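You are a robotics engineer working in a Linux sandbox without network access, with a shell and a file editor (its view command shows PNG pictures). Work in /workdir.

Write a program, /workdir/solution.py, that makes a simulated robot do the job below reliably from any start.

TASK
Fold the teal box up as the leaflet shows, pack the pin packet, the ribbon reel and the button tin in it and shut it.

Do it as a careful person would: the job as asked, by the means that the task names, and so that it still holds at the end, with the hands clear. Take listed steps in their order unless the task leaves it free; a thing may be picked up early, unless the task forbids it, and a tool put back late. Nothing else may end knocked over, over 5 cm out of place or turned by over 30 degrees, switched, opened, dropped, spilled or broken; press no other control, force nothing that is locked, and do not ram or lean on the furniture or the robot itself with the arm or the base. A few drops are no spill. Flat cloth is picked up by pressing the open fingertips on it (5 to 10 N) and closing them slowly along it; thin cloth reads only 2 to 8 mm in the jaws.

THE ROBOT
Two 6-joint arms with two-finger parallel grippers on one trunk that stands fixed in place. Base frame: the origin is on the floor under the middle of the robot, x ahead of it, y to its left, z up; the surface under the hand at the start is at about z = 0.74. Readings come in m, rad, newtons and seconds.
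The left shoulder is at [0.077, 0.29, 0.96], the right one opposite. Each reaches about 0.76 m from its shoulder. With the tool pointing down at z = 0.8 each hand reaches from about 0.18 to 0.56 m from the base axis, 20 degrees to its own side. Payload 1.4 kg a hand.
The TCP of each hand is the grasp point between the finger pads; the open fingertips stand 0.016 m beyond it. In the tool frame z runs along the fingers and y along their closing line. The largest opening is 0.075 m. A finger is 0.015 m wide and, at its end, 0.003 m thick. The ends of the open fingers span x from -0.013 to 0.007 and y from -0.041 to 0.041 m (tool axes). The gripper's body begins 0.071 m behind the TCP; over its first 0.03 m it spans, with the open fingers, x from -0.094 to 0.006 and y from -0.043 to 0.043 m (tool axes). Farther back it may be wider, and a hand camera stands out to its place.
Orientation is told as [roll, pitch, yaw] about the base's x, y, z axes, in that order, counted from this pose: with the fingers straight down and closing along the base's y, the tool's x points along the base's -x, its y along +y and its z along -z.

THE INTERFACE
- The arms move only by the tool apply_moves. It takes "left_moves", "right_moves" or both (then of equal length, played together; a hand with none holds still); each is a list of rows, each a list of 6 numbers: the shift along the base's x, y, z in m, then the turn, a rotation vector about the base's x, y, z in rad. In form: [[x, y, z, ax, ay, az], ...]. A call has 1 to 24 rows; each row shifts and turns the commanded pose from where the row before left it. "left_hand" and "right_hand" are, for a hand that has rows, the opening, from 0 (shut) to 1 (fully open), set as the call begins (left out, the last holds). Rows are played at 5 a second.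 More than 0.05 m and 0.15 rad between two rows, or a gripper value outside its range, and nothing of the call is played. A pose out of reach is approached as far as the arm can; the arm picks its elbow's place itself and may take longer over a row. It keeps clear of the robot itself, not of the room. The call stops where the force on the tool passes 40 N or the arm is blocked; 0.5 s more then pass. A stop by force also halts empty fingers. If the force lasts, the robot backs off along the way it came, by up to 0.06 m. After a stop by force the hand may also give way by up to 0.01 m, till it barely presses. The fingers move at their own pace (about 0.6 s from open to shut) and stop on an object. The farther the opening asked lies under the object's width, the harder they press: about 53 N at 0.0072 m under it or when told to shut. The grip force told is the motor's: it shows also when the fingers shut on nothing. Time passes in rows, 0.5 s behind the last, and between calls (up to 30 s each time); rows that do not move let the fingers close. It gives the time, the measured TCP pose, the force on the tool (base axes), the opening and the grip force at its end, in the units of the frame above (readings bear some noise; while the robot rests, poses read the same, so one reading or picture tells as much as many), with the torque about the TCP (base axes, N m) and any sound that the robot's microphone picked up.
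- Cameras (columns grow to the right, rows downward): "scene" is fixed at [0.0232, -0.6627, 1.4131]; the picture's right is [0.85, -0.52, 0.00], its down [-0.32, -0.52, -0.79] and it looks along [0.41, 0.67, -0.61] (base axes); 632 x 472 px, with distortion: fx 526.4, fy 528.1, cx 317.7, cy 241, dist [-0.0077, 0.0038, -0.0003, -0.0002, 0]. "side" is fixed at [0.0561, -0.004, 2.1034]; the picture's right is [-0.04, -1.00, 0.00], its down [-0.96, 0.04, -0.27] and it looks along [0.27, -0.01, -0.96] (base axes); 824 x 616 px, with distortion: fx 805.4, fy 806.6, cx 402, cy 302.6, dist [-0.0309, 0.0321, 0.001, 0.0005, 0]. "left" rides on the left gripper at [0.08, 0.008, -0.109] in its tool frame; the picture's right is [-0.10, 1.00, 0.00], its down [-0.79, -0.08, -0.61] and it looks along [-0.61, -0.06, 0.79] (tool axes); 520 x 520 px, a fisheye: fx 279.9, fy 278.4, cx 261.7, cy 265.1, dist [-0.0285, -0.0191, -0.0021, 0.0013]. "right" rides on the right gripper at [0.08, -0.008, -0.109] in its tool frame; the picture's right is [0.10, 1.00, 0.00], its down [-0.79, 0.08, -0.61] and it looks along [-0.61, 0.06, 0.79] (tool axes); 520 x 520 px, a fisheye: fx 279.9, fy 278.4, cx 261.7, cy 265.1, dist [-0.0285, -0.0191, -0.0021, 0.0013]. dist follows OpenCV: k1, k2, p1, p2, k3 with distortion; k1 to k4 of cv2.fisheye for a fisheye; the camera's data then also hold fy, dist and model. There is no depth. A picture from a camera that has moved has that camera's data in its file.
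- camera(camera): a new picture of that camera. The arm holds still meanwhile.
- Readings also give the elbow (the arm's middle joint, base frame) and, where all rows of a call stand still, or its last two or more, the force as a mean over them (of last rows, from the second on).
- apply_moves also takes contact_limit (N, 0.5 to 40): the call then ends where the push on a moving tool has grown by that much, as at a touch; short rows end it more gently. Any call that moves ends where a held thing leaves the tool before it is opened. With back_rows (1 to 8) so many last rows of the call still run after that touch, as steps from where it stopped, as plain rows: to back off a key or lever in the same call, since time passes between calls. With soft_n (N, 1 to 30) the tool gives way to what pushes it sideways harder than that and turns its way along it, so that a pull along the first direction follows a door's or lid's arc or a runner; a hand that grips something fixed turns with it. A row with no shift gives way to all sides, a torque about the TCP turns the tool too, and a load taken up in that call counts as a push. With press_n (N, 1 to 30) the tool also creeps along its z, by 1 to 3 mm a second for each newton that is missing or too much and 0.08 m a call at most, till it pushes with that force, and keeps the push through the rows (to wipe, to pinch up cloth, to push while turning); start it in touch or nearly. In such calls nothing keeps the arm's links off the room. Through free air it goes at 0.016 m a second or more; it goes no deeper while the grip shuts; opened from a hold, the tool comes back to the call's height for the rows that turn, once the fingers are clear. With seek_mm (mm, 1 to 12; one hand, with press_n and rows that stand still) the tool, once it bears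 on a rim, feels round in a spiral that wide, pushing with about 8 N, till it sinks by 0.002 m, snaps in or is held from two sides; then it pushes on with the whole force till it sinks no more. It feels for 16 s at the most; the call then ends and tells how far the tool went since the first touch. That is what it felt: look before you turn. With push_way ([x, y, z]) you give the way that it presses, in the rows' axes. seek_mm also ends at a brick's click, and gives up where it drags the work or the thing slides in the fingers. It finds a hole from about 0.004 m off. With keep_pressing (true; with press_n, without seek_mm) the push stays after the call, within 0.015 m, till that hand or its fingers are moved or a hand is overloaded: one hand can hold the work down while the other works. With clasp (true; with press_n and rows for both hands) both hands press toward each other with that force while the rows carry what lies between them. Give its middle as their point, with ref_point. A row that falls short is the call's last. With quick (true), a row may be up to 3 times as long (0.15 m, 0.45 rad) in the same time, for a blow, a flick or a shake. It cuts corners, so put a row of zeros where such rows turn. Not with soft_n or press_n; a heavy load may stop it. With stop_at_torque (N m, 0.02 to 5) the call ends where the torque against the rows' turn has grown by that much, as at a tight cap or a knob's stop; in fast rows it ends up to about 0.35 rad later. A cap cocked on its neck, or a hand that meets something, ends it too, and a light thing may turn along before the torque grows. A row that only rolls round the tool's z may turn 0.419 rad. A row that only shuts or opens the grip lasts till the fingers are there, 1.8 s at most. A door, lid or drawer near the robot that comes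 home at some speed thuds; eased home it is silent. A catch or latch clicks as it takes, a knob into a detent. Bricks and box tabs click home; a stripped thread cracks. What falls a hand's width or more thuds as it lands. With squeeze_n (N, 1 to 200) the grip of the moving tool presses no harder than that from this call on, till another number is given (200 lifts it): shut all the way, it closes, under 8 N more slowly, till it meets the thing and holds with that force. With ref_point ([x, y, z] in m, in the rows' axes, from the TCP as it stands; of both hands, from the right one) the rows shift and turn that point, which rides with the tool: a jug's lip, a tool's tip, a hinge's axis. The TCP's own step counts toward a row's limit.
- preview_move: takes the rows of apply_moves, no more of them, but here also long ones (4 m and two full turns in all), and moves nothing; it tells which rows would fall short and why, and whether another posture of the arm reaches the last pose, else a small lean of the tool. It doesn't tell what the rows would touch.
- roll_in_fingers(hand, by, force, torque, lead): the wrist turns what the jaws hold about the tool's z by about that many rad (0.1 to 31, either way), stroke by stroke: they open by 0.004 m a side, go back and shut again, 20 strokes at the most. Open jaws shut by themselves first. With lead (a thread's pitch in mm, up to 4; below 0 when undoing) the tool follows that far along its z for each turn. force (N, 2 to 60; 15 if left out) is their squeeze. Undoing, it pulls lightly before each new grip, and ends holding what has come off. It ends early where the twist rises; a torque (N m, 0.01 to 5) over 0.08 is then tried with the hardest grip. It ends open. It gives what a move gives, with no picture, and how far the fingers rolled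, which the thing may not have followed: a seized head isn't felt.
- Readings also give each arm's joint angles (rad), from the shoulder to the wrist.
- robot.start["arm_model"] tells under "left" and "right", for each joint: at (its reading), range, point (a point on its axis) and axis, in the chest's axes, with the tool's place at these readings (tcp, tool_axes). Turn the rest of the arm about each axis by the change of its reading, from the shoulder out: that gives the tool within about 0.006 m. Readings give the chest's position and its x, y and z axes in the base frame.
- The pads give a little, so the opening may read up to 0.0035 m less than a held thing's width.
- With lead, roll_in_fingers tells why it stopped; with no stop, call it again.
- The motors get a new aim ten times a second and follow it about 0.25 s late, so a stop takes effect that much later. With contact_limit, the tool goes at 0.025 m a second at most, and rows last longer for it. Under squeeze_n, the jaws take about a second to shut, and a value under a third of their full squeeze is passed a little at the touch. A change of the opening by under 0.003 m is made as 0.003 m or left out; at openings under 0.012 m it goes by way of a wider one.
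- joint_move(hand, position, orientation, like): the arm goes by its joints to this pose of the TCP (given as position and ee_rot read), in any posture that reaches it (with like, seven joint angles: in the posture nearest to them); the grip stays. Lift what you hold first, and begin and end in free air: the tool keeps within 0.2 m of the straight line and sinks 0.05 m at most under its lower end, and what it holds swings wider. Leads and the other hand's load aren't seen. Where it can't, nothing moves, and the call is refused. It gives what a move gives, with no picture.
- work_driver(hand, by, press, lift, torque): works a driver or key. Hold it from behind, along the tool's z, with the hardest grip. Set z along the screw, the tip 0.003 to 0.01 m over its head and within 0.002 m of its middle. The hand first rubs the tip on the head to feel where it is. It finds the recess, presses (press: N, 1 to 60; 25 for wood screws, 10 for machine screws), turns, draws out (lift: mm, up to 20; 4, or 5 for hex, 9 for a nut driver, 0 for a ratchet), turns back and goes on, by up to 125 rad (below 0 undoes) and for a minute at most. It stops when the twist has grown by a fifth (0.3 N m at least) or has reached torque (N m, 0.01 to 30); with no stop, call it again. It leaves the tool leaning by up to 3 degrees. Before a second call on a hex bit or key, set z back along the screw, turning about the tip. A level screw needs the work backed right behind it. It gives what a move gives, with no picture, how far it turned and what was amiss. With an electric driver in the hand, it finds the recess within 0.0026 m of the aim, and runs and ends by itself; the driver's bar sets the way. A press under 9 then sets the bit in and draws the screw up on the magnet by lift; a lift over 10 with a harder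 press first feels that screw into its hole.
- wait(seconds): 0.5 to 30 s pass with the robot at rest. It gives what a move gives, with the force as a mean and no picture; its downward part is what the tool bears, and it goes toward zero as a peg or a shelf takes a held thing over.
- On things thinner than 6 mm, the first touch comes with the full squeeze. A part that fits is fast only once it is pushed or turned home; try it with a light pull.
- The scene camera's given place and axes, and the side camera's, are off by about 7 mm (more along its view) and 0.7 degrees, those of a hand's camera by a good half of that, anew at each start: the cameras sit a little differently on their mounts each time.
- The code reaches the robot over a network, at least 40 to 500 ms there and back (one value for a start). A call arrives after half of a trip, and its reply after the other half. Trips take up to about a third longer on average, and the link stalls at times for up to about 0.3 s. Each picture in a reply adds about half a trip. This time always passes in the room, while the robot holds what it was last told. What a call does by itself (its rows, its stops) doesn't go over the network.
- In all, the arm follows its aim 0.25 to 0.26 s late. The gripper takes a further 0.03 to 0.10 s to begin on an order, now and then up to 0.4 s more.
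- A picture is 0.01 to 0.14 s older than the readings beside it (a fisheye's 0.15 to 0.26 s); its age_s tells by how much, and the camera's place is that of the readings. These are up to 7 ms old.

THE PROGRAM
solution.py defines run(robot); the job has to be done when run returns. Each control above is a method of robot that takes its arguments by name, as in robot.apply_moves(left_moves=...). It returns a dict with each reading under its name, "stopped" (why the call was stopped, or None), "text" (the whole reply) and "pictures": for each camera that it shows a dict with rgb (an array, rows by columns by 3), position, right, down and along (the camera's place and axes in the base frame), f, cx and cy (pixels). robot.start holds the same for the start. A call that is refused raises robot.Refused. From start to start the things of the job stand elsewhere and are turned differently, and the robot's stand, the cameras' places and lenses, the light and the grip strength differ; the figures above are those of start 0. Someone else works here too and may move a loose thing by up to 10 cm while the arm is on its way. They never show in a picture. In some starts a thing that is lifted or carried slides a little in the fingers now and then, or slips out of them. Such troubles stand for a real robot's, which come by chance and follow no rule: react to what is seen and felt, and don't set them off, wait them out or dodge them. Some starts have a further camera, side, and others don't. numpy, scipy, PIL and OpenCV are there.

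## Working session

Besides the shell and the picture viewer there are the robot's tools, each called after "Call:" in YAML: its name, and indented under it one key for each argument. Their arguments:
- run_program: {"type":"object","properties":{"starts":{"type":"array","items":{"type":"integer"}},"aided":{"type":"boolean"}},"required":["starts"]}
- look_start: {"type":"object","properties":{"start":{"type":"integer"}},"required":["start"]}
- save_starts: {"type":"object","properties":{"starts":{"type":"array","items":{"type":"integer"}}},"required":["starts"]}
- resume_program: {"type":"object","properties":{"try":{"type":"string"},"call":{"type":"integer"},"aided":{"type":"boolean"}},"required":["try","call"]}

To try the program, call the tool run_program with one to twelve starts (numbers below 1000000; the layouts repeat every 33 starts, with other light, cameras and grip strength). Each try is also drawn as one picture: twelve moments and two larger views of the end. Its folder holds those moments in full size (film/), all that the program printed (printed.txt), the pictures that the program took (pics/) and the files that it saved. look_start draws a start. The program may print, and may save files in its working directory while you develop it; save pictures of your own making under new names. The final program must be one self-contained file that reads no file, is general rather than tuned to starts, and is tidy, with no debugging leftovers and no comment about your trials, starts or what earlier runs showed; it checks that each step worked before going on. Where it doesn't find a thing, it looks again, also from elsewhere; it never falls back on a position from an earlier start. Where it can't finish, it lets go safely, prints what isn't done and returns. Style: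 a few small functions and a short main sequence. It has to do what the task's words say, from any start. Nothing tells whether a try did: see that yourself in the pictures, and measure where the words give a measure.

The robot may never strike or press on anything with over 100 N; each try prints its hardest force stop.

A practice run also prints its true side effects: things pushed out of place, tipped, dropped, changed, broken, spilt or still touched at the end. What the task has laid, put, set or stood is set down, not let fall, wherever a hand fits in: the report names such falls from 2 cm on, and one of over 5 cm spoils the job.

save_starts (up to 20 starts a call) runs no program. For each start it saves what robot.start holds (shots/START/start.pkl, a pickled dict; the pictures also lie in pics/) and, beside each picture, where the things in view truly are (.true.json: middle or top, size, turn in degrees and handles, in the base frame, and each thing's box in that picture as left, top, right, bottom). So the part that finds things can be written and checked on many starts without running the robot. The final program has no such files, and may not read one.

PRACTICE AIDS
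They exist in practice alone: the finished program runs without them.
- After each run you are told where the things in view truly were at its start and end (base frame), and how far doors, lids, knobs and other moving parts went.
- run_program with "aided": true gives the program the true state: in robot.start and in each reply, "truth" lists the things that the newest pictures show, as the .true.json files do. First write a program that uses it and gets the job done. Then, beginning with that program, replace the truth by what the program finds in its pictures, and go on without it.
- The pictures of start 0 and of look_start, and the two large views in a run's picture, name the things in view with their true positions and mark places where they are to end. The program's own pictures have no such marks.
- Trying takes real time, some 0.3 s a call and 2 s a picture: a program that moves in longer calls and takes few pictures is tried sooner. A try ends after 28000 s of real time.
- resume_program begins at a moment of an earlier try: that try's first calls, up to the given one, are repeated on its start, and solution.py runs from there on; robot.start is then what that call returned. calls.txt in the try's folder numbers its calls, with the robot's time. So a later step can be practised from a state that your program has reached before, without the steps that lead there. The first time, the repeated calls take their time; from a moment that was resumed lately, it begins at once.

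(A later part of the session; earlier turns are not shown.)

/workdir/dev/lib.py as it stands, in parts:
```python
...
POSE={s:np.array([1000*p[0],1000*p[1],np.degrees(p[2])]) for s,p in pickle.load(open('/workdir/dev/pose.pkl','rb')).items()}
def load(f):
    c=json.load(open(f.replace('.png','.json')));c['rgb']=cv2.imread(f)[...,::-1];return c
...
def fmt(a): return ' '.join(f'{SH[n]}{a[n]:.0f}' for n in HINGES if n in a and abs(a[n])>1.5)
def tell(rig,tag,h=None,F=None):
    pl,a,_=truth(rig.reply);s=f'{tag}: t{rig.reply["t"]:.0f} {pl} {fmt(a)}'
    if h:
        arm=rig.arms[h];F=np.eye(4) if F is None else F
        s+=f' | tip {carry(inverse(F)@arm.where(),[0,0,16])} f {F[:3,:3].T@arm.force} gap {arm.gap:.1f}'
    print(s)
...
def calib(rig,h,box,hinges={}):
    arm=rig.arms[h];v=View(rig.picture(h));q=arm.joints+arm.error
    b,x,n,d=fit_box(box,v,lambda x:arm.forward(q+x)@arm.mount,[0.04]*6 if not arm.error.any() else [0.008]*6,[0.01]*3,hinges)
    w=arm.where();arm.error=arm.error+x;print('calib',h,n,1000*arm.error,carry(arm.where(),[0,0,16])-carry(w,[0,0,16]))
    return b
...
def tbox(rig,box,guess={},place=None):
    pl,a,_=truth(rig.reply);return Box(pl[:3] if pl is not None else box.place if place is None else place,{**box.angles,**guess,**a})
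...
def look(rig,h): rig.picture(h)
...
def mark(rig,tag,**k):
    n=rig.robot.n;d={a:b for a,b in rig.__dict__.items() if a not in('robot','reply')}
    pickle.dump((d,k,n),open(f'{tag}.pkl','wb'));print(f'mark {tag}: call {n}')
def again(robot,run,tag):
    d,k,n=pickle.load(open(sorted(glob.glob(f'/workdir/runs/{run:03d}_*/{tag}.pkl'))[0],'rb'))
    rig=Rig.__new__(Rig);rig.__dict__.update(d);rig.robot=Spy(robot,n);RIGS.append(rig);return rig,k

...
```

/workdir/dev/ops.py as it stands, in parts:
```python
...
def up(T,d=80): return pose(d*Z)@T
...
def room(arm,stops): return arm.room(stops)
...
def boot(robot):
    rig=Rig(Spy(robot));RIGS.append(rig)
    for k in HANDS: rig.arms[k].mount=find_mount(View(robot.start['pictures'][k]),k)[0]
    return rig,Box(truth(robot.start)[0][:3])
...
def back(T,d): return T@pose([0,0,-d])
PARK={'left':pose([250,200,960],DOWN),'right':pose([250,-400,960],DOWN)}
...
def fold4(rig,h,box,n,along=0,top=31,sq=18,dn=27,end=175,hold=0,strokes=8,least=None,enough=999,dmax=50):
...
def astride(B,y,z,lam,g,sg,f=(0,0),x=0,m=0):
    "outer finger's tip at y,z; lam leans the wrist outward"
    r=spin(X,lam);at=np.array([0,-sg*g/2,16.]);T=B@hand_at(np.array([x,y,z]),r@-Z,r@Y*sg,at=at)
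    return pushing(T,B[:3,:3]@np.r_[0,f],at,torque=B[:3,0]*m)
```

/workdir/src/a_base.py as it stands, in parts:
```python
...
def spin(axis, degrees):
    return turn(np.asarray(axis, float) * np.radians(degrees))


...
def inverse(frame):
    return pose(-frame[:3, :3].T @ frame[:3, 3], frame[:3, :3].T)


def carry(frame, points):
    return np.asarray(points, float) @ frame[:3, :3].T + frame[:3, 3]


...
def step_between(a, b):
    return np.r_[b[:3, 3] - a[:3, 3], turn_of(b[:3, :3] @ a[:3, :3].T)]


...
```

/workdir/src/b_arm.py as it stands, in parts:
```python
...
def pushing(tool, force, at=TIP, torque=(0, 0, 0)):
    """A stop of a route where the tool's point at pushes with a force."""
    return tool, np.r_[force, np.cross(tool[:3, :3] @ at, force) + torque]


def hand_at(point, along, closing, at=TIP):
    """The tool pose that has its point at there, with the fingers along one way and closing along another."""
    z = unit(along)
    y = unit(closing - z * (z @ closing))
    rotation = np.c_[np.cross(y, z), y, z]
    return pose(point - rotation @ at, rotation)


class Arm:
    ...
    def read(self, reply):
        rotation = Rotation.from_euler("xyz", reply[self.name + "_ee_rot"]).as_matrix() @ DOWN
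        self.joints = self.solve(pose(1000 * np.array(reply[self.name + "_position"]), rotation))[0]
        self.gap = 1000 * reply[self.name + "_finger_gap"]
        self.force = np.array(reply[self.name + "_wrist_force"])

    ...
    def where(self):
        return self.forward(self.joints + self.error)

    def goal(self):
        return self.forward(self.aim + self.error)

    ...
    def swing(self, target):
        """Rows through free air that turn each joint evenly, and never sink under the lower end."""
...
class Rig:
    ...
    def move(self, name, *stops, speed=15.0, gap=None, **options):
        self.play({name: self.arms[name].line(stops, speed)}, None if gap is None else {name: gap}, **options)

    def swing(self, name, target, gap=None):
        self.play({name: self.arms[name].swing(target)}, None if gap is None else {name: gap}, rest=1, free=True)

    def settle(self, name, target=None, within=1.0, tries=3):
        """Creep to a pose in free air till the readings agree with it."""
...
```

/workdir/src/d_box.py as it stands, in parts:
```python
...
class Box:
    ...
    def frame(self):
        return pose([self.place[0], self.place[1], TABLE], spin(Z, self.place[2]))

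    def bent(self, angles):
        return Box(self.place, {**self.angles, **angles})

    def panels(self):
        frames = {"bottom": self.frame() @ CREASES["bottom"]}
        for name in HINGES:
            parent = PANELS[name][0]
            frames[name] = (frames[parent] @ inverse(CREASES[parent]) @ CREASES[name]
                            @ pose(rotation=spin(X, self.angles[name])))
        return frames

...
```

```bash
cd /workdir && cat > solution.py <<'EOF'
import sys;sys.path.insert(0,'/workdir/dev')
from ops import *
def run(robot):
    rig,k=again(robot,62,'rim')
    box=k['box'];h='right';arm=rig.arms[h];L=rig.arms['left'];B=box.frame();print(box.place,fmt(box.angles),carry(inverse(B)@L.where(),TIP))
    box=fold4(rig,h,box,'front',least=88,enough=28,strokes=3);mark(rig,'front',box=box)
    B=box.frame();f0=box.angles['front']
    def W(f,lam,s=20,off=0):
        p=carry(inverse(B)@box.bent({'front':f}).panels()['inner'],[0,0,-1.35])+spin(X,lam)@[0,-off,-s];return p[1],p[2],lam
    def way(sg):
        A=lambda *a,**k:astride(B,*a,sg,**k)
        return [A(*W(f0,12,off=8),58),A(*W(55,12),58,f=(3,0)),A(*W(75,12,22),58,f=(5.5,-1)),A(-77,25,12,58,f=(7,-1)),
            A(-78,24,28,42,f=(6,-4)),A(-78,21,18,32,f=(3,-7),m=-200),A(-78,18,6,20,f=(0,-7),m=-100),A(-78,16,2,10,f=(0,-8))]
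    sg=max((1,-1),key=lambda s:room(arm,way(s)));st=way(sg);print('sg',sg,room(arm,st))
    def say(t):
        look(rig,'side');tell(rig,t,h,B);m=inverse(tbox(rig,box).frame())@arm.where();print('      A',carry(m,[0,-sg*arm.gap/2,16]),'B',carry(m,[0,sg*arm.gap/2,16]))
    rig.move(h,back(st[0][0],65),free=True);rig.settle(h);calib(rig,h,box);rig.move(h,st[0],gap=58,speed=12);say('astride')
    rig.move(h,*st[1:4],speed=10);say('up');mark(rig,'up',box=box,sg=sg)
    for T,g in zip(st[4:7],(42,32,20)): rig.move(h,T,gap=g,speed=8);say(f'g{g}');mark(rig,f'g{g}',box=box,sg=sg)
    rig.move(h,st[7],gap=0,squeeze_n=18,speed=4,rest=4);say('shut');mark(rig,'shut',box=box,sg=sg)
    rig.move(h,astride(B,-88,15,3,30,sg),gap=30,squeeze_n=200,rest=3);say('open')
    rig.move(h,astride(B,-100,15,3,75,sg),gap=75);rig.move(h,up(arm.goal(),80));say('free');mark(rig,'rolled',box=tbox(rig,box))
EOF
python3 dev/dry.py 2>&1 | grep -av '^ *File\|\^\^\|level\|open \|      A\|free\|tight' | tail -12
```

```text
[ 387. -324.  -34.] Rim36 In48 LS82 LF91 LB79 RS82 RF77 RB80 [-15.1 267.3  -0.2]
[157] 
 stroke0 74 4>51 g67 rows 9: t15 room 0.30 arms 145 table 55
 stroke1 74 28>83 g57 rows 10: t28 room 0.32 arms 135 table 52
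sg 1 0.274333826874585
astride: t37 room 0.30 arms 210 table 82
up: t39 room 0.34 arms 196 table 85
g42: t42 room 0.27 arms 202 table 72
g32: t43 room 0.29 arms 220 table 73
g20: t45 room 0.36 arms 205 table 78
shut: t48 room 0.43 arms 204 table 82
open: t50 room 0.43 arms 205 table 81
```

Call:
resume_program:
  try: "062_start26"
  call: 156
  aided: true

```text
start 26: the program ran to its end; ended at 526 s after 45 calls; force stops 0; side effects: notions lid is still touched; picture: runs/064_start26/film.png
truly, at the start (base frame, m): teal box middle [0.429, -0.182, 0.741], turned -87.0 degrees; pin packet middle [0.438, 0.128, 0.756], turned -87.0 degrees; teal box inside top [0.431, -0.182, 0.743], turned -87.0 degrees; ribbon reel middle [0.363, 0.122, 0.756], turned 90.0 degrees; button tin middle [0.287, 0.131, 0.756], turned -98.0 degrees; teal box left front ear middle [0.323, -0.085, 0.741], turned to -0.0 degrees (shut 90.0, open 0.0); goods tray middle [0.363, 0.127, 0.745], turned -90.0 degrees; teal box wall top middle [0.306, -0.189, 0.741], turned to -0.0 degrees (shut 90.0, open 0.0); teal box front wall middle [0.331, -0.188, 0.741], turned to -0.0 degrees (shut 90.0, open 0.0); teal box inner wall middle [0.282, -0.191, 0.741], turned to 0.0 degrees (shut 90.0, open 0.0); teal box left side middle [0.423, -0.079, 0.741], turned to 0.0 degrees (shut 90.0, open 0.0); teal box right front ear middle [0.335, -0.291, 0.741], turned to -0.0 degrees (shut 90.0, open 0.0); teal box right side middle [0.435, -0.285, 0.741], turned to 0.0 degrees (shut 90.0, open 0.0); teal box left back ear middle [0.521, -0.074, 0.741], turned to 0.0 degrees (shut 90.0, open 0.0); teal box back wall middle [0.527, -0.177, 0.741], turned to -0.0 degrees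 (shut 90.0, open 0.0); teal box right back ear middle [0.533, -0.28, 0.741], turned to 0.0 degrees (shut 90.0, open 0.0)
truly, at the end (base frame, m): teal box middle [0.391, -0.32, 0.742], turned -34.0 degrees; teal box inside top [0.392, -0.319, 0.743], turned -34.0 degrees; ribbon reel middle [0.363, 0.122, 0.756], turned 90.0 degrees; button tin middle [0.287, 0.131, 0.756], turned -98.0 degrees; teal box lid flap middle [0.547, -0.087, 0.742], turned to 1.2 degrees (shut 90.0, open 0.0); teal box inner wall middle [0.337, -0.401, 0.796], turned to 59.6 degrees (shut 90.0, open 0.0); teal box lid middle [0.497, -0.161, 0.741], turned to 0.0 degrees (shut 90.0, open 0.0); teal box wall top middle [0.331, -0.41, 0.775], turned to 20.9 degrees (shut 90.0, open 0.0); teal box front wall middle [0.34, -0.396, 0.757], turned to 45.6 degrees (shut 90.0, open 0.0); teal box left lid wing middle [0.421, -0.107, 0.742], turned to 1.0 degrees (shut 90.0, open 0.0); teal box left front ear middle [0.303, -0.35, 0.766], turned to 88.5 degrees (shut 90.0, open 0.0); teal box right front ear middle [0.396, -0.418, 0.767], turned to 78.4 degrees (shut 90.0, open 0.0); teal box right lid wing middle [0.577, -0.21, 0.742], turned to 0.3 degrees (shut 90.0, open 0.0); teal box left side middle [0.321, -0.273, 0.763], turned to 83.1 degrees (shut 90.0, open 0.0); teal box right side middle [0.462, -0.367, 0.763], turned to 81.3 degrees (shut 90.0, open 0.0); teal box back wall middle [0.446, -0.238, 0.742], turned to -0.1 degrees (shut 90.0, open 0.0)
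truly, parts that move: teal box left front ear turns from 90 (shut) to 0 (open) degrees: -0 at the start, -0 to 100.2 on the way, 88.5 at the end; teal box wall top turns from 90 (shut) to 0 (open) degrees: -0 at the start, -0 to 56.6 on the way, 20.9 at the end; teal box front wall turns from 90 (shut) to 0 (open) degrees: -0 at the start, -0.1 to 91.6 on the way, 45.6 at the end; teal box inner wall turns from 90 (shut) to 0 (open) degrees: 0 at the start, 0 to 104.2 on the way, 59.6 at the end; teal box left side turns from 90 (shut) to 0 (open) degrees: 0 at the start, 0 to 89.8 on the way, 83.1 at the end; teal box right front ear turns from 90 (shut) to 0 (open) degrees: -0 at the start, -0 to 99.5 on the way, 78.4 at the end; teal box right side turns from 90 (shut) to 0 (open) degrees: 0 at the start, 0 to 89.8 on the way, 81.3 at the end; teal box left back ear turns from 90 (shut) to 0 (open) degrees: 0 at the start, 0 to 79.3 on the way, 79.2 at the end
7: t472 [ 387. -324.  -34.  741.    0.] Rim48 In51 LS82 LF91 RS82 RF77 | tip [ 5.1 16.7  0.8] f [-0.3  0.9 30.7] gap 67.5
 stroke0 68 4>47 g63 rows 9: t475 [ 387. -324.  -34.  741.    0.] F43 Rim50 In48 LS82 LF91 RS81 RF78 | tip [ 2.7  2.1 18.3] f [ 1.   0.5 28.3] gap 61.4
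 free: t478 [ 387. -324.  -34.  742.    0.] F16 Rim36 In48 LS82 LF91 RS81 RF77 | tip [-1.1 21.5 11.8] f [-1.6 -1.3  0. ] gap 75.0
 tight 3.7: t489 [ 387. -324.  -34.  741.    0.] F14 Rim57 In48 LS82 LF91 RS81 RF77 | tip [ 3.2 11.3 -0.4] f [-0.5  4.1 29.2] gap 68.6
 stroke1 69 20>67 g59 rows 9: t492 [ 387. -324.  -34.  741.    0.] F67 Rim43 In48 LS82 LF91 RS78 RF83 | tip [ 1.2 -2.1 17.1] f [ 0.6  0.8 29.4] gap 57.1
 free: t495 [ 387. -324.  -34.  742.    0.] F31 Rim36 In48 LS82 LF91 RS78 RF77 | tip [-0.2 18.8  9.9] f [-2.8 -1.  -1.4] gap 75.0
mark front: call 179
sg 1 0.274333826874585
calib right 237 [-28.3 -26.8  24.6 -38.1 -23.2  -5.6] [ 0.6 -0.8  1.3]
astride: t506 [ 387. -324.  -34.  742.    0.] F31 In48 LS82 LF91 RS78 RF77 | tip [ -1.3 -92.3  15.1] f [ 0.3 -0.9  0.7] gap 58.0
      A [  -1.4 -120.6    9. ] B [ -1.3 -64.   21.3]
up: t508 [ 387. -324.  -34.  741.    0.] F91 In46 LS82 LF98 LB79 RS78 RF99 | tip [ -1.2 -47.4  36.7] f [-1.9 -7.8  3.7] gap 58.6
      A [ -1.3 -76.   30.3] B [ -1.1 -18.7  43. ]
mark up: call 188
g42: t511 [ 391. -320.  -34.  742.    0.] F62 In74 LS82 LF91 LB79 RS78 RF82 | tip [ -0.6 -62.8  36.5] f [ 0.4 -7.3  9. ] gap 44.2
      A [ -1.8 -88.   26.3] B [ -1.6 -48.7  46.6]
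mark g42: call 190
g32: t514 [ 391. -320.  -34.  742.    0.] F66 In104 LS82 LF91 LB79 RS78 RF86 | tip [ -0.5 -65.   32.6] f [-2.9 -4.7  9.7] gap 40.6
      A [ -1.7 -89.9  26.4] B [ -1.4 -51.3  38.9]
mark g32: call 192
g20: t516 [ 391. -320.  -34.  742.    0.] F63 In104 LS87 LF88 LB79 RS87 RF86 | tip [ -0.7 -71.   26.7] f [-1.8 -1.2 13.8] gap 40.5
      A [ -1.9 -96.7  24.7] B [ -1.7 -56.4  28.7]
mark g20: call 194
shut: t518 [ 391. -320.  -34.  742.    0.] F62 In102 LS90 LF88 LB79 RS90 RF88 | tip [ -0.5 -72.4  25.5] f [-1.4 -0.1 15.6] gap 40.9
      A [ -1.6 -98.4  24.6] B [ -1.4 -57.6  26.3]
mark shut: call 196
open: t521 [ 391. -320.  -34.  742.    0.] F62 In103 LS90 LF88 LB79 RS90 RF88 | tip [ -0.2 -72.8  25.7] f [ 2.6 -0.9  8.5] gap 40.5
      A [ -1.4 -98.5  24.5] B [ -1.2 -58.1  26.9]
free: t525 [ 391. -320.  -34.  742.    0.] F46 In60 LS83 LF88 RS81 RF78 | tip [  4.5 -61.8  97.3] f [-0.1 -0.1 -0.3] gap 74.5
      A [   3.1 -104.5   95.2] B [  3.8 -30.2  99.4]
mark rolled: call 201
```

```bash
cd /workdir && cat > solution.py <<'EOF'
import sys;sys.path.insert(0,'/workdir/dev')
from ops import *
def run(robot):
    rig,k=again(robot,64,'front')
    box=k['box'];h='right';arm=rig.arms[h];L=rig.arms['left'];B=box.frame();f0=box.angles['front']
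    p=carry(inverse(B)@box.panels()['inner'],[0,28,-1.35]);print(p)
    def way(sg):
        def A(y,z,lam,g,**k): d=spin(X,lam)@Y*g;return astride(B,y-d[1],z-d[2],lam,g,sg,**k)
        return [A(p[1]-9,p[2]+3,28,34),A(-88,57,28,34,f=(2,-1)),A(-70,52,25,34,f=(3,-2)),A(-56,43,16,34,f=(4,-4),m=-120),A(-47,34,7,34,f=(5,-5),m=-170),A(-43,28,3,34,f=(5,-6),m=-200),
            A(-53,21,2,24,f=(3,-7),m=-150),A(-67,17,0,10,f=(2,-8))]
    sg=max((1,-1),key=lambda s:room(arm,way(s)));st=way(sg);print('sg',sg,room(arm,st))
    def say(t):
        look(rig,'side');tell(rig,t,h,B);b=tbox(rig,box);m=inverse(b.frame())@arm.where();print('      A',carry(m,[0,-sg*arm.gap/2,16]),'B',carry(m,[0,sg*arm.gap/2,16]),'rim',b.angles['rim'])
    rig.move(h,up(st[0][0],50),up(st[0][0],25),free=True);rig.settle(h);calib(rig,h,box);rig.move(h,st[0],gap=34,speed=12);say('astride')
    for i in range(1,6): rig.move(h,st[i],speed=10);say(f'w{i}')
    mark(rig,'up',box=box,sg=sg)
    rig.move(h,st[6],gap=24,speed=8);say('g24');mark(rig,'g24',box=box,sg=sg)
    rig.move(h,st[7],gap=0,squeeze_n=18,speed=4,rest=4);say('shut');mark(rig,'shut',box=box,sg=sg)
    rig.move(h,astride(B,-88,15,3,30,sg),gap=30,squeeze_n=200,rest=3);say('open')
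    rig.move(h,astride(B,-100,15,3,75,sg),gap=75);rig.move(h,up(arm.goal(),80));say('free');mark(rig,'rolled',box=tbox(rig,box))
EOF
python3 dev/dry.py 2>&1 | grep -av '^ *File\|\^\^\|level\|open \|      A\|free\|tight' | tail -12
```

```text
[   0.  -105.1   55.9]
sg 1 0.01569704830945805
[180] 
astride: t4 room 0.02 arms 235 table 89
w1: t6 room 0.05 arms 277 table 87
w2: t7 room 0.16 arms 254 table 87
w3: t9 room 0.24 arms 226 table 89
w4: t10 room 0.36 arms 202 table 92
w5: t12 room 0.46 arms 192 table 92
g24: t13 room 0.47 arms 194 table 86
shut: t15 room 0.46 arms 198 table 84
open: t17 room 0.43 arms 203 table 81
```

Call:
resume_program:
  try: "064_start26"
  call: 179
  aided: true

```text
start 26: the program ran to its end; ended at 527 s after 26 calls; force stops 0; side effects: notions lid is still touched; picture: runs/065_start26/film.png
truly, at the start (base frame, m): teal box middle [0.429, -0.182, 0.741], turned -87.0 degrees; pin packet middle [0.438, 0.128, 0.756], turned -87.0 degrees; teal box inside top [0.431, -0.182, 0.743], turned -87.0 degrees; ribbon reel middle [0.363, 0.122, 0.756], turned 90.0 degrees; button tin middle [0.287, 0.131, 0.756], turned -98.0 degrees; teal box left front ear middle [0.323, -0.085, 0.741], turned to -0.0 degrees (shut 90.0, open 0.0); goods tray middle [0.363, 0.127, 0.745], turned -90.0 degrees; teal box wall top middle [0.306, -0.189, 0.741], turned to -0.0 degrees (shut 90.0, open 0.0); teal box front wall middle [0.331, -0.188, 0.741], turned to -0.0 degrees (shut 90.0, open 0.0); teal box inner wall middle [0.282, -0.191, 0.741], turned to 0.0 degrees (shut 90.0, open 0.0); teal box left side middle [0.423, -0.079, 0.741], turned to 0.0 degrees (shut 90.0, open 0.0); teal box right front ear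 middle [0.335, -0.291, 0.741], turned to -0.0 degrees (shut 90.0, open 0.0); teal box right side middle [0.435, -0.285, 0.741], turned to 0.0 degrees (shut 90.0, open 0.0); teal box left back ear middle [0.521, -0.074, 0.741], turned to 0.0 degrees (shut 90.0, open 0.0); teal box back wall middle [0.527, -0.177, 0.741], turned to -0.0 degrees (shut 90.0, open 0.0); teal box right back ear middle [0.533, -0.28, 0.741], turned to 0.0 degrees (shut 90.0, open 0.0)
truly, at the end (base frame, m): teal box middle [0.387, -0.324, 0.742], turned -34.0 degrees; teal box inside top [0.388, -0.323, 0.743], turned -34.0 degrees; ribbon reel middle [0.363, 0.122, 0.756], turned 90.0 degrees; button tin middle [0.287, 0.131, 0.756], turned -98.0 degrees; teal box lid flap middle [0.542, -0.091, 0.742], turned to 1.1 degrees (shut 90.0, open 0.0); teal box inner wall middle [0.338, -0.398, 0.797], turned to 48.2 degrees (shut 90.0, open 0.0); teal box lid middle [0.493, -0.165, 0.741], turned to 0.0 degrees (shut 90.0, open 0.0); teal box wall top middle [0.329, -0.41, 0.779], turned to 36.0 degrees (shut 90.0, open 0.0); teal box front wall middle [0.337, -0.399, 0.758], turned to 51.5 degrees (shut 90.0, open 0.0); teal box left front ear middle [0.298, -0.354, 0.766], turned to 87.0 degrees (shut 90.0, open 0.0); teal box left lid wing middle [0.417, -0.111, 0.742], turned to 1.0 degrees (shut 90.0, open 0.0); teal box right front ear middle [0.392, -0.421, 0.767], turned to 80.5 degrees (shut 90.0, open 0.0); teal box right lid wing middle [0.572, -0.214, 0.741], turned to 0.1 degrees (shut 90.0, open 0.0); teal box left side middle [0.317, -0.277, 0.763], turned to 83.1 degrees (shut 90.0, open 0.0); teal box right side middle [0.457, -0.371, 0.763], turned to 81.5 degrees (shut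 90.0, open 0.0); teal box back wall middle [0.441, -0.242, 0.742], turned to -0.1 degrees (shut 90.0, open 0.0)
truly, parts that move: teal box left front ear turns from 90 (shut) to 0 (open) degrees: -0 at the start, -0 to 105.6 on the way, 87 at the end; teal box wall top turns from 90 (shut) to 0 (open) degrees: -0 at the start, -0 to 56.6 on the way, 36 at the end; teal box front wall turns from 90 (shut) to 0 (open) degrees: -0 at the start, -0.1 to 92.2 on the way, 51.5 at the end; teal box inner wall turns from 90 (shut) to 0 (open) degrees: 0 at the start, 0 to 81.3 on the way, 48.2 at the end; teal box left side turns from 90 (shut) to 0 (open) degrees: 0 at the start, 0 to 83.4 on the way, 83.1 at the end; teal box right front ear turns from 90 (shut) to 0 (open) degrees: -0 at the start, -0 to 105.3 on the way, 80.5 at the end; teal box right side turns from 90 (shut) to 0 (open) degrees: 0 at the start, 0 to 83.3 on the way, 81.5 at the end; teal box left back ear turns from 90 (shut) to 0 (open) degrees: 0 at the start, 0 to 0 on the way, 0 at the end
[   0.  -105.1   55.9]
sg 1 0.01569704830945805
calib right 168 [-32.9 -27.3  24.8 -40.1 -21.4  -9. ] [-0.3 -2.6  0.6]
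astride: t506 [ 387. -324.  -34.  742.    0.] F31 Rim36 In48 LS82 LF91 RS78 RF77 | tip [  -0.9 -129.2   50.4] f [-0.2 -0.2  1.3] gap 33.8
      A [  -1.  -144.1   42.4] B [  -0.7 -114.3   58.3] rim 36.2
w1: t508 [ 387. -324.  -34.  742.    0.] F46 Rim44 In56 LS82 LF91 RS78 RF77 | tip [   0.4 -100.    48.9] f [ 1.8 -2.1  0.6] gap 33.7
      A [   0.5 -114.8   40.8] B [  0.3 -85.2  57. ] rim 44.1
w2: t510 [ 387. -324.  -34.  741.    0.] F61 Rim46 In59 LS82 LF91 RS78 RF90 | tip [  0.8 -83.3  47.7] f [ 1.4 -3.7  1.9] gap 34.1
      A [  0.8 -98.6  40.2] B [  0.7 -68.   55.3] rim 46.4
w3: t512 [ 387. -324.  -34.  741.    0.] F73 Rim45 In59 LS82 LF91 RS80 RF105 | tip [  1.5 -74.1  47.7] f [-2.  -7.  11.9] gap 34.0
      A [  1.4 -90.4  42.9] B [  1.5 -57.8  52.4] rim 45.4
w4: t514 [ 387. -324.  -34.  741.    0.] F92 Rim39 In53 LS82 LF106 RS80 RF102 | tip [  1.4 -59.7  47.3] f [-1.3 -6.4 16.3] gap 34.1
      A [  1.3 -76.6  44.8] B [  1.4 -42.8  49.7] rim 38.8
w5: t515 [ 387. -324.  -34.  741.    0.] F92 Rim34 In64 LS82 LF104 RS81 RF101 | tip [  1.7 -60.3  45.8] f [-2.  -7.4 20.2] gap 33.3
      A [  1.6 -76.9  44.7] B [  1.8 -43.7  46.9] rim 33.8
mark up: call 196
g24: t517 [ 387. -324.  -34.  741.    0.] F92 Rim24 In81 LS82 LF100 RS82 RF98 | tip [ -0.7 -66.   44. ] f [ 1.8 -2.  27.8] gap 25.6
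      A [ -0.8 -78.8  43.6] B [ -0.7 -53.2  44.4] rim 24.5
mark g24: call 198
shut: t520 [ 387. -324.  -34.  741.    0.] F91 Rim42 In76 LS83 LF94 RS83 RF94 | tip [ -0.9 -70.8  42.8] f [-1.5 -1.6 30.3] gap 17.7
      A [ -0.9 -79.7  42.7] B [ -0.8 -62.   42.9] rim 41.6
mark shut: call 200
open: t522 [ 387. -324.  -34.  742.    0.] F81 Rim46 In66 LS83 LF88 RS83 RF88 | tip [  1.8 -72.7  44.9] f [ 0.9  0.1 19.5] gap 30.2
      A [  1.8 -87.8  44. ] B [  1.9 -57.6  45.7] rim 45.6
free: t526 [ 387. -324.  -34.  742.    0.] F52 Rim36 In48 LS83 LF87 RS82 RF80 | tip [  1.8 -63.   97.4] f [-0.8  0.9 -1.1] gap 75.0
      A [   1.6 -100.5   95.4] B [  2.  -25.6  99.4] rim 36.0
mark rolled: call 205
```

```bash
cd /workdir && python3 - <<'EOF'
s=open('solution.py').read()
a=s.index("        return [A(p[1]");b=s.index("            A(-53,21")
s=s[:a]+"        return [A(p[1]-9,p[2]+3,26,46),A(-88,55,26,46,f=(2,-1)),A(-64,43,17,46,f=(3,-4),m=-120),A(-54,38,12,34,f=(4,-4),m=-120),A(-46,33,7,34,f=(5,-5),m=-170),A(-43,27,3,34,f=(5,-6),m=-200),\n"+s[b:]
s=s.replace("st[0],gap=34","st[0],gap=46").replace("rig.move(h,st[i],speed=10)","rig.move(h,st[i],speed=10,gap=46 if i<3 else 34)")
open('solution.py','w').write(s)
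EOF
python3 dev/dry.py 2>&1 | grep -av '^ *File\|\^\^\|level\|open \|      A\|free\|tight' | tail -12 | head -4
```

```text
[   0.  -105.1   55.9]
sg 1 0.01104474013395541
[180] 
astride: t4 room 0.01 arms 236 table 90
```

Call:
resume_program:
  try: "064_start26"
  call: 179
  aided: true

```text
start 26: the program ran to its end; ended at 527 s after 26 calls; force stops 0; side effects: notions lid is still touched; picture: runs/066_start26/film.png
truly, at the start (base frame, m): teal box middle [0.429, -0.182, 0.741], turned -87.0 degrees; pin packet middle [0.438, 0.128, 0.756], turned -87.0 degrees; teal box inside top [0.431, -0.182, 0.743], turned -87.0 degrees; ribbon reel middle [0.363, 0.122, 0.756], turned 90.0 degrees; button tin middle [0.287, 0.131, 0.756], turned -98.0 degrees; teal box left front ear middle [0.323, -0.085, 0.741], turned to -0.0 degrees (shut 90.0, open 0.0); goods tray middle [0.363, 0.127, 0.745], turned -90.0 degrees; teal box wall top middle [0.306, -0.189, 0.741], turned to -0.0 degrees (shut 90.0, open 0.0); teal box front wall middle [0.331, -0.188, 0.741], turned to -0.0 degrees (shut 90.0, open 0.0); teal box inner wall middle [0.282, -0.191, 0.741], turned to 0.0 degrees (shut 90.0, open 0.0); teal box left side middle [0.423, -0.079, 0.741], turned to 0.0 degrees (shut 90.0, open 0.0); teal box right front ear middle [0.335, -0.291, 0.741], turned to -0.0 degrees (shut 90.0, open 0.0); teal box right side middle [0.435, -0.285, 0.741], turned to 0.0 degrees (shut 90.0, open 0.0); teal box left back ear middle [0.521, -0.074, 0.741], turned to 0.0 degrees (shut 90.0, open 0.0); teal box back wall middle [0.527, -0.177, 0.741], turned to -0.0 degrees (shut 90.0, open 0.0); teal box right back ear middle [0.533, -0.28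, 0.741], turned to 0.0 degrees (shut 90.0, open 0.0)
truly, at the end (base frame, m): teal box middle [0.387, -0.324, 0.742], turned -34.0 degrees; teal box inside top [0.388, -0.323, 0.743], turned -34.0 degrees; ribbon reel middle [0.363, 0.122, 0.756], turned 90.0 degrees; button tin middle [0.287, 0.131, 0.756], turned -98.0 degrees; teal box lid flap middle [0.542, -0.091, 0.742], turned to 1.1 degrees (shut 90.0, open 0.0); teal box inner wall middle [0.339, -0.396, 0.795], turned to 53.3 degrees (shut 90.0, open 0.0); teal box lid middle [0.493, -0.165, 0.741], turned to 0.1 degrees (shut 90.0, open 0.0); teal box wall top middle [0.329, -0.41, 0.779], turned to 36.1 degrees (shut 90.0, open 0.0); teal box front wall middle [0.337, -0.399, 0.759], turned to 52.0 degrees (shut 90.0, open 0.0); teal box left lid wing middle [0.417, -0.111, 0.742], turned to 1.0 degrees (shut 90.0, open 0.0); teal box left front ear middle [0.299, -0.353, 0.766], turned to 90.9 degrees (shut 90.0, open 0.0); teal box right front ear middle [0.392, -0.421, 0.767], turned to 80.7 degrees (shut 90.0, open 0.0); teal box right lid wing middle [0.572, -0.214, 0.741], turned to 0.1 degrees (shut 90.0, open 0.0); teal box left side middle [0.317, -0.277, 0.763], turned to 83.0 degrees (shut 90.0, open 0.0); teal box right side middle [0.457, -0.371, 0.763], turned to 81.6 degrees (shut 90.0, open 0.0); teal box back wall middle [0.441, -0.242, 0.742], turned to -0.1 degrees (shut 90.0, open 0.0)
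truly, parts that move: teal box left front ear turns from 90 (shut) to 0 (open) degrees: -0 at the start, -0 to 104.7 on the way, 90.9 at the end; teal box wall top turns from 90 (shut) to 0 (open) degrees: -0 at the start, -0 to 47.6 on the way, 36.1 at the end; teal box front wall turns from 90 (shut) to 0 (open) degrees: -0 at the start, -0 to 91.3 on the way, 52 at the end; teal box inner wall turns from 90 (shut) to 0 (open) degrees: 0 at the start, 0 to 94.9 on the way, 53.3 at the end; teal box left side turns from 90 (shut) to 0 (open) degrees: 0 at the start, 0 to 86 on the way, 83 at the end; teal box right front ear turns from 90 (shut) to 0 (open) degrees: -0 at the start, -0 to 127.4 on the way, 80.7 at the end; teal box right side turns from 90 (shut) to 0 (open) degrees: 0 at the start, 0 to 92.5 on the way, 81.6 at the end; teal box left back ear turns from 90 (shut) to 0 (open) degrees: 0 at the start, 0 to 0 on the way, 0 at the end
[   0.  -105.1   55.9]
sg 1 0.01104474013395541
calib right 166 [-29.3 -25.8  24.4 -36.9 -19.4 -10.4] [-0.7 -1.4  0.4]
astride: t506 [ 387. -324.  -34.  742.    0.] F31 Rim36 In48 LS82 LF91 RF77 | tip [  -2.6 -134.3   49. ] f [-0.1 -0.6  1.2] gap 46.0
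      A [  -2.8 -154.9   38.9] B [  -2.4 -113.6   59. ] rim 36.2
w1: t508 [ 387. -324.  -34.  742.    0.] F46 Rim44 In57 LS82 LF91 RS78 RF77 | tip [  -0.4 -105.4   46.1] f [ 1.8 -1.9  0.2] gap 45.9
      A [  -0.3 -125.9   35.7] B [ -0.5 -85.   56.6] rim 44.1
w2: t510 [ 387. -324.  -34.  741.    0.] F78 Rim48 In59 LS83 LF94 RS84 RF114 | tip [ -0.1 -76.3  41.3] f [ 2.  -2.2  4.5] gap 46.0
      A [  0.2 -97.9  33.5] B [ -0.3 -54.7  49.1] rim 47.6
w3: t512 [ 387. -324.  -34.  741.    0.] F87 Rim47 In61 LS86 LF104 RS91 RF124 | tip [  0.2 -63.7  39.8] f [-0.6 -2.8  7.3] gap 34.8
      A [  0.2 -80.6  35.6] B [  0.1 -46.8  44. ] rim 46.8
w4: t514 [ 387. -324.  -34.  741.    0.] F91 Rim44 In62 LS84 LF98 RS92 RF127 | tip [  0.5 -61.2  39.6] f [-2.  -7.2 12.5] gap 34.5
      A [  0.5 -78.2  37. ] B [  0.4 -44.1  42.1] rim 44.1
w5: t515 [ 387. -324.  -34.  741.    0.] F91 Rim44 In62 LS84 LF99 RS92 RF127 | tip [  0.5 -61.1  40.7] f [-1.7 -7.8 17.1] gap 34.1
      A [  0.6 -78.1  39.5] B [  0.5 -44.   41.9] rim 44.3
mark up: call 196
g24: t517 [ 387. -324.  -34.  741.    0.] F91 Rim18 In94 LS84 LF99 RS92 RF120 | tip [  0.2 -64.   40.1] f [ 1.2 -4.8 24.2] gap 29.5
      A [  0.3 -78.7  39.3] B [  0.2 -49.3  40.9] rim 18.2
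mark g24: call 198
shut: t520 [ 387. -324.  -34.  741.    0.] F91 Rim18 In95 LS84 LF99 RS92 RF118 | tip [ -0.2 -65.3  39.6] f [ 0.3 -2.1 26.7] gap 29.1
      A [ -0.2 -79.9  38.9] B [ -0.2 -50.8  40.2] rim 17.8
mark shut: call 200
open: t522 [ 387. -324.  -34.  741.    0.] F91 Rim30 In83 LS83 LF93 RS92 RF117 | tip [  1.2 -65.2  38. ] f [ 0.7  0.4 13.6] gap 32.7
      A [  1.2 -81.5  36.4] B [  1.2 -49.   39.5] rim 30.4
free: t527 [ 387. -324.  -34.  742.    0.] F52 Rim36 In53 LS83 LF91 RS82 RF81 | tip [  0.6 -63.   98.3] f [-1.   0.9 -1.3] gap 75.0
      A [   0.5 -100.5   96.1] B [  0.7 -25.6 100.4] rim 36.1
mark rolled: call 205
```

```bash
cd /workdir && python3 - <<'EOF'
import sys;sys.path.insert(0,'dev')
from ops import *
tr=pickle.load(open('dev/trays.pkl','rb'))
for s in range(33):
    b=Box(POSE[s]);c=carry(b.frame(),[0,65,0]);print(s,POSE[s].round(),c[:2].round(),round(np.hypot(c[0]-60,c[1]+300)),end=' | ' if s%2==0 else '\n')
print();print(type(tr), list(tr.items())[:2] if isinstance(tr,dict) else tr[:2])
EOF
```

```text
0 [ 394. -150. -110.] [ 455. -172.] 415 | 1 [ 384.  -97. -163.] [ 403. -159.] 371
2 [ 409. -320. -157.] [ 434. -379.] 382 | 3 [ 321.  -55. -145.] [ 358. -109.] 354
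4 [327. -17. 176.] [322. -82.] 341 | 5 [ 446. -124. -153.] [ 476. -182.] 432
6 [ 363.  -99. -133.] [ 411. -143.] 385 | 7 [ 491. -204. -110.] [ 552. -226.] 497
8 [ 409. -145.  -89.] [ 474. -144.] 442 | 9 [ 437. -236. -101.] [ 501. -248.] 444
10 [ 398.  -86. -161.] [ 419. -147.] 390 | 11 [ 444. -252.  177.] [ 440. -317.] 381
12 [ 449. -177. -171.] [ 459. -241.] 403 | 13 [ 430. -197. -156.] [ 456. -256.] 398
14 [ 461. -164. -135.] [ 507. -210.] 456 | 15 [ 416. -252. -115.] [ 475. -280.] 415
16 [ 434. -272. -168.] [ 447. -335.] 388 | 17 [ 517. -194.  163.] [ 498. -257.] 440
18 [ 439. -100.  -83.] [504. -92.] 490 | 19 [ 330. -127.  172.] [ 321. -191.] 283
20 [ 443. -150.  177.] [ 439. -215.] 389 | 21 [ 384. -256. -112.] [ 444. -281.] 385
22 [ 415. -106. -101.] [ 479. -119.] 456 | 23 [ 401.  -87. -178.] [ 403. -152.] 374
24 [ 421.  -31. -115.] [480. -58.] 485 | 25 [ 494. -261. -172.] [ 504. -325.] 445
26 [ 429. -182.  -87.] [ 494. -179.] 451 | 27 [ 443. -191.  180.] [ 443. -256.] 385
28 [ 460. -143.  -94.] [ 525. -147.] 490 | 29 [ 435. -153. -122.] [ 490. -187.] 445
30 [ 408.  -23. -117.] [466. -53.] 475 | 31 [ 437. -122. -164.] [ 455. -185.] 412
32 [ 392. -139. -171.] [ 403. -204.] 356 | 
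<class 'dict'> [(0, {'pin packet': (array([333., 212., 756.]), 30.0), 'ribbon reel': (array([371., 147., 756.]), -153.0), 'button tin': (array([397.,  75., 756.]), 19.0), 'goods tray': (array([366., 145., 745.]), 27.0)}), (1, {'pin packet': (array([398., 299., 756.]), -19.0), 'ribbon reel': (array([375., 227., 756.]), 158.0), 'button tin': (array([339., 160., 756.]), -30.0), 'goods tray': (array([371., 229., 745.]), -22.0)})]
```

```bash
cd /workdir && cat > solution.py <<'EOF'
import sys;sys.path.insert(0,'/workdir/dev')
from ops import *
def run(robot):
    rig,box=boot(robot);h='right';arm=rig.arms[h]
    rig.swing('left',PARK['left'])
    for k,(y,F,dyaw,shift,tilt) in enumerate([(45,5,45,(0,0),0),(45,12,45,(0,0),0),(98,8,-45,(0,0),0),(45,8,-45,(0,-60),0),(45,8,60,(-40,40),15),(98,8,30,(0,0),15),(190,8,-40,(0,0),15)]):
        B=box.frame();c=carry(B,[0,y,2.7])
        def way(a0):
            out=[]
            for s in np.linspace(0,1,9):
                R=spin(Z,box.place[2]+a0+s*dyaw);p=c+s*np.r_[shift,0]
                out.append(pushing(hand_at(p,R@spin(Y,tilt)@-Z,R@Y,at=(6 if tilt<0 else -5 if tilt else 0,0,16)),-F*Z))
            return out
        st=max((way(a) for a in ((90,-90) if y==98 else (0,90,180,-90))),key=lambda w:room(arm,w))
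        rig.swing(h,up(st[0][0],60),gap=75)
        if k==0: rig.settle(h);calib(rig,h,box)
        rig.move(h,st[0][0],st[0],speed=12,rest=1);a=arm.where();f=arm.force[2]
        rig.move(h,*st[1:],speed=18,rest=1);d=step_between(a,arm.where());rig.move(h,st[-1][0],up(st[-1][0],60));look(rig,'side')
        new=tbox(rig,box);print(y,F,dyaw,shift,tilt,f'f{f:.0f} hand',d[:2],np.degrees(d[5]).round(),'box',(carry(new.frame(),[0,y,0])-c)[:2],(new.place[2]-box.place[2]+180)%360-180);box=new
EOF
python3 dev/dry.py 12 2>&1 | grep -av '^ *File\|\^\^' | tail -8
```

```text
[1] 
45 5 45 (0, 0) 0 f0 hand [-0.  0.] 45.0 box [0. 0.] 0.0
45 12 45 (0, 0) 0 f0 hand [-0.  0.] 45.0 box [0. 0.] 0.0
98 8 -45 (0, 0) 0 f0 hand [-0. -0.] -45.0 box [0. 0.] 0.0
45 8 -45 (0, -60) 0 f0 hand [ -0. -60.] -45.0 box [0. 0.] 0.0
45 8 60 (-40, 40) 15 f0 hand [-40.5  39.6] 60.0 box [0. 0.] 0.0
98 8 30 (0, 0) 15 f0 hand [-0.3 -0.1] 30.0 box [0. 0.] 0.0
190 8 -40 (0, 0) 15 f0 hand [-0.5  0.1] -40.0 box [0. 0.] 0.0
```

Call:
run_program:
  starts: [12]
  aided: true

```text
start 12: the program ran to its end; ended at 75 s after 40 calls; force stops 0; side effects: none; picture: runs/067_start12/film.png
truly, at the start (base frame, m): teal box middle [0.449, -0.177, 0.741], turned -171.0 degrees; pin packet middle [0.322, 0.143, 0.756], turned 108.0 degrees; teal box inside top [0.449, -0.179, 0.743], turned -171.0 degrees; ribbon reel middle [0.393, 0.167, 0.756], turned -75.0 degrees; button tin middle [0.469, 0.178, 0.756], turned 97.0 degrees; teal box right front ear middle [0.331, -0.094, 0.741], turned to -0.0 degrees (shut 90.0, open 0.0); teal box right side middle [0.347, -0.193, 0.741], turned to 0.0 degrees (shut 90.0, open 0.0); teal box front wall middle [0.433, -0.08, 0.741], turned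 to -0.0 degrees (shut 90.0, open 0.0); teal box wall top middle [0.429, -0.055, 0.741], turned to -0.0 degrees (shut 90.0, open 0.0); teal box inner wall middle [0.425, -0.031, 0.741], turned to 0.0 degrees (shut 90.0, open 0.0); teal box right back ear middle [0.362, -0.29, 0.741], turned to 0.0 degrees (shut 90.0, open 0.0); teal box back wall middle [0.464, -0.274, 0.741], turned to -0.0 degrees (shut 90.0, open 0.0); teal box left front ear middle [0.534, -0.062, 0.741], turned to -0.0 degrees (shut 90.0, open 0.0); teal box left side middle [0.55, -0.161, 0.741], turned to 0.0 degrees (shut 90.0, open 0.0); teal box right lid wing middle [0.387, -0.383, 0.741], turned to 0.0 degrees (shut 90.0, open 0.0); goods tray middle [0.394, 0.162, 0.745], turned 105.0 degrees
truly, at the end (base frame, m): teal box middle [0.434, -0.188, 0.742], turned -166.0 degrees; pin packet middle [0.322, 0.143, 0.756], turned 108.0 degrees; teal box inside top [0.434, -0.189, 0.743], turned -166.0 degrees; ribbon reel middle [0.393, 0.167, 0.756], turned -75.0 degrees; button tin middle [0.469, 0.178, 0.756], turned 97.0 degrees; teal box lid middle [0.479, -0.374, 0.741], turned to 0.0 degrees (shut 90.0, open 0.0); teal box lid flap middle [0.5, -0.46, 0.742], turned to 0.1 degrees (shut 90.0, open 0.0); teal box right lid wing middle [0.389, -0.398, 0.742], turned to 0.1 degrees (shut 90.0, open 0.0); teal box left lid wing middle [0.571, -0.354, 0.742], turned to 0.1 degrees (shut 90.0, open 0.0); teal box back wall middle [0.457, -0.283, 0.742], turned to -0.0 degrees (shut 90.0, open 0.0); teal box right back ear middle [0.357, -0.307, 0.742], turned to 0.1 degrees (shut 90.0, open 0.0); teal box left back ear middle [0.557, -0.258, 0.742], turned to 0.2 degrees (shut 90.0, open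 0.0); teal box right side middle [0.334, -0.212, 0.742], turned to 0.2 degrees (shut 90.0, open 0.0); teal box left side middle [0.534, -0.163, 0.742], turned to 0.2 degrees (shut 90.0, open 0.0); goods tray middle [0.394, 0.162, 0.745], turned 105.0 degrees; teal box front wall middle [0.411, -0.092, 0.742], turned to 0.1 degrees (shut 90.0, open 0.0)
truly, parts that move: teal box right front ear turns from 90 (shut) to 0 (open) degrees: -0 at the start, -0 to -0 on the way, 0 at the end; teal box right side turns from 90 (shut) to 0 (open) degrees: 0 at the start, 0 to 0.2 on the way, 0.2 at the end; teal box front wall turns from 90 (shut) to 0 (open) degrees: -0 at the start, -0 to 0.1 on the way, 0.1 at the end; teal box wall top turns from 90 (shut) to 0 (open) degrees: -0 at the start, -0 to -0 on the way, -0 at the end; teal box inner wall turns from 90 (shut) to 0 (open) degrees: 0 at the start, 0 to 0 on the way, -0 at the end; teal box right back ear turns from 90 (shut) to 0 (open) degrees: 0 at the start, 0 to 0.1 on the way, 0.1 at the end; teal box back wall turns from 90 (shut) to 0 (open) degrees: -0 at the start, -0 to 0.1 on the way, -0 at the end; teal box left front ear turns from 90 (shut) to 0 (open) degrees: -0 at the start, -0 to -0 on the way, 0 at the end
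calib right 263 [-13.8  -5.5   6.3  -3.7 -16.9  18.3] [ 0.1 -1.7  0.8]
45 5 45 (0, 0) 0 f7 hand [16.5 10.7] 44.0 box [-2.2 -1.9] 1.0
45 12 45 (0, 0) 0 f15 hand [7.2 6.2] 44.0 box [0. 0.] 0.0
98 8 -45 (0, 0) 0 f11 hand [11.6  8.4] -44.0 box [ 3.9 -8.8] -3.0
45 8 -45 (0, -60) 0 f13 hand [ 13.6 -53.1] -45.0 box [ -7.8 -28.1] -1.0
45 8 60 (-40, 40) 15 f10 hand [-15.9  30.3] 60.0 box [-6.8 17.1] 8.0
98 8 30 (0, 0) 15 f11 hand [  8.7 -14.7] 31.0 box [-1.  2.] 0.0
190 8 -40 (0, 0) 15 f10 hand [ -2.7 -10.8] -39.0 box [0. 9.] 0.0
```

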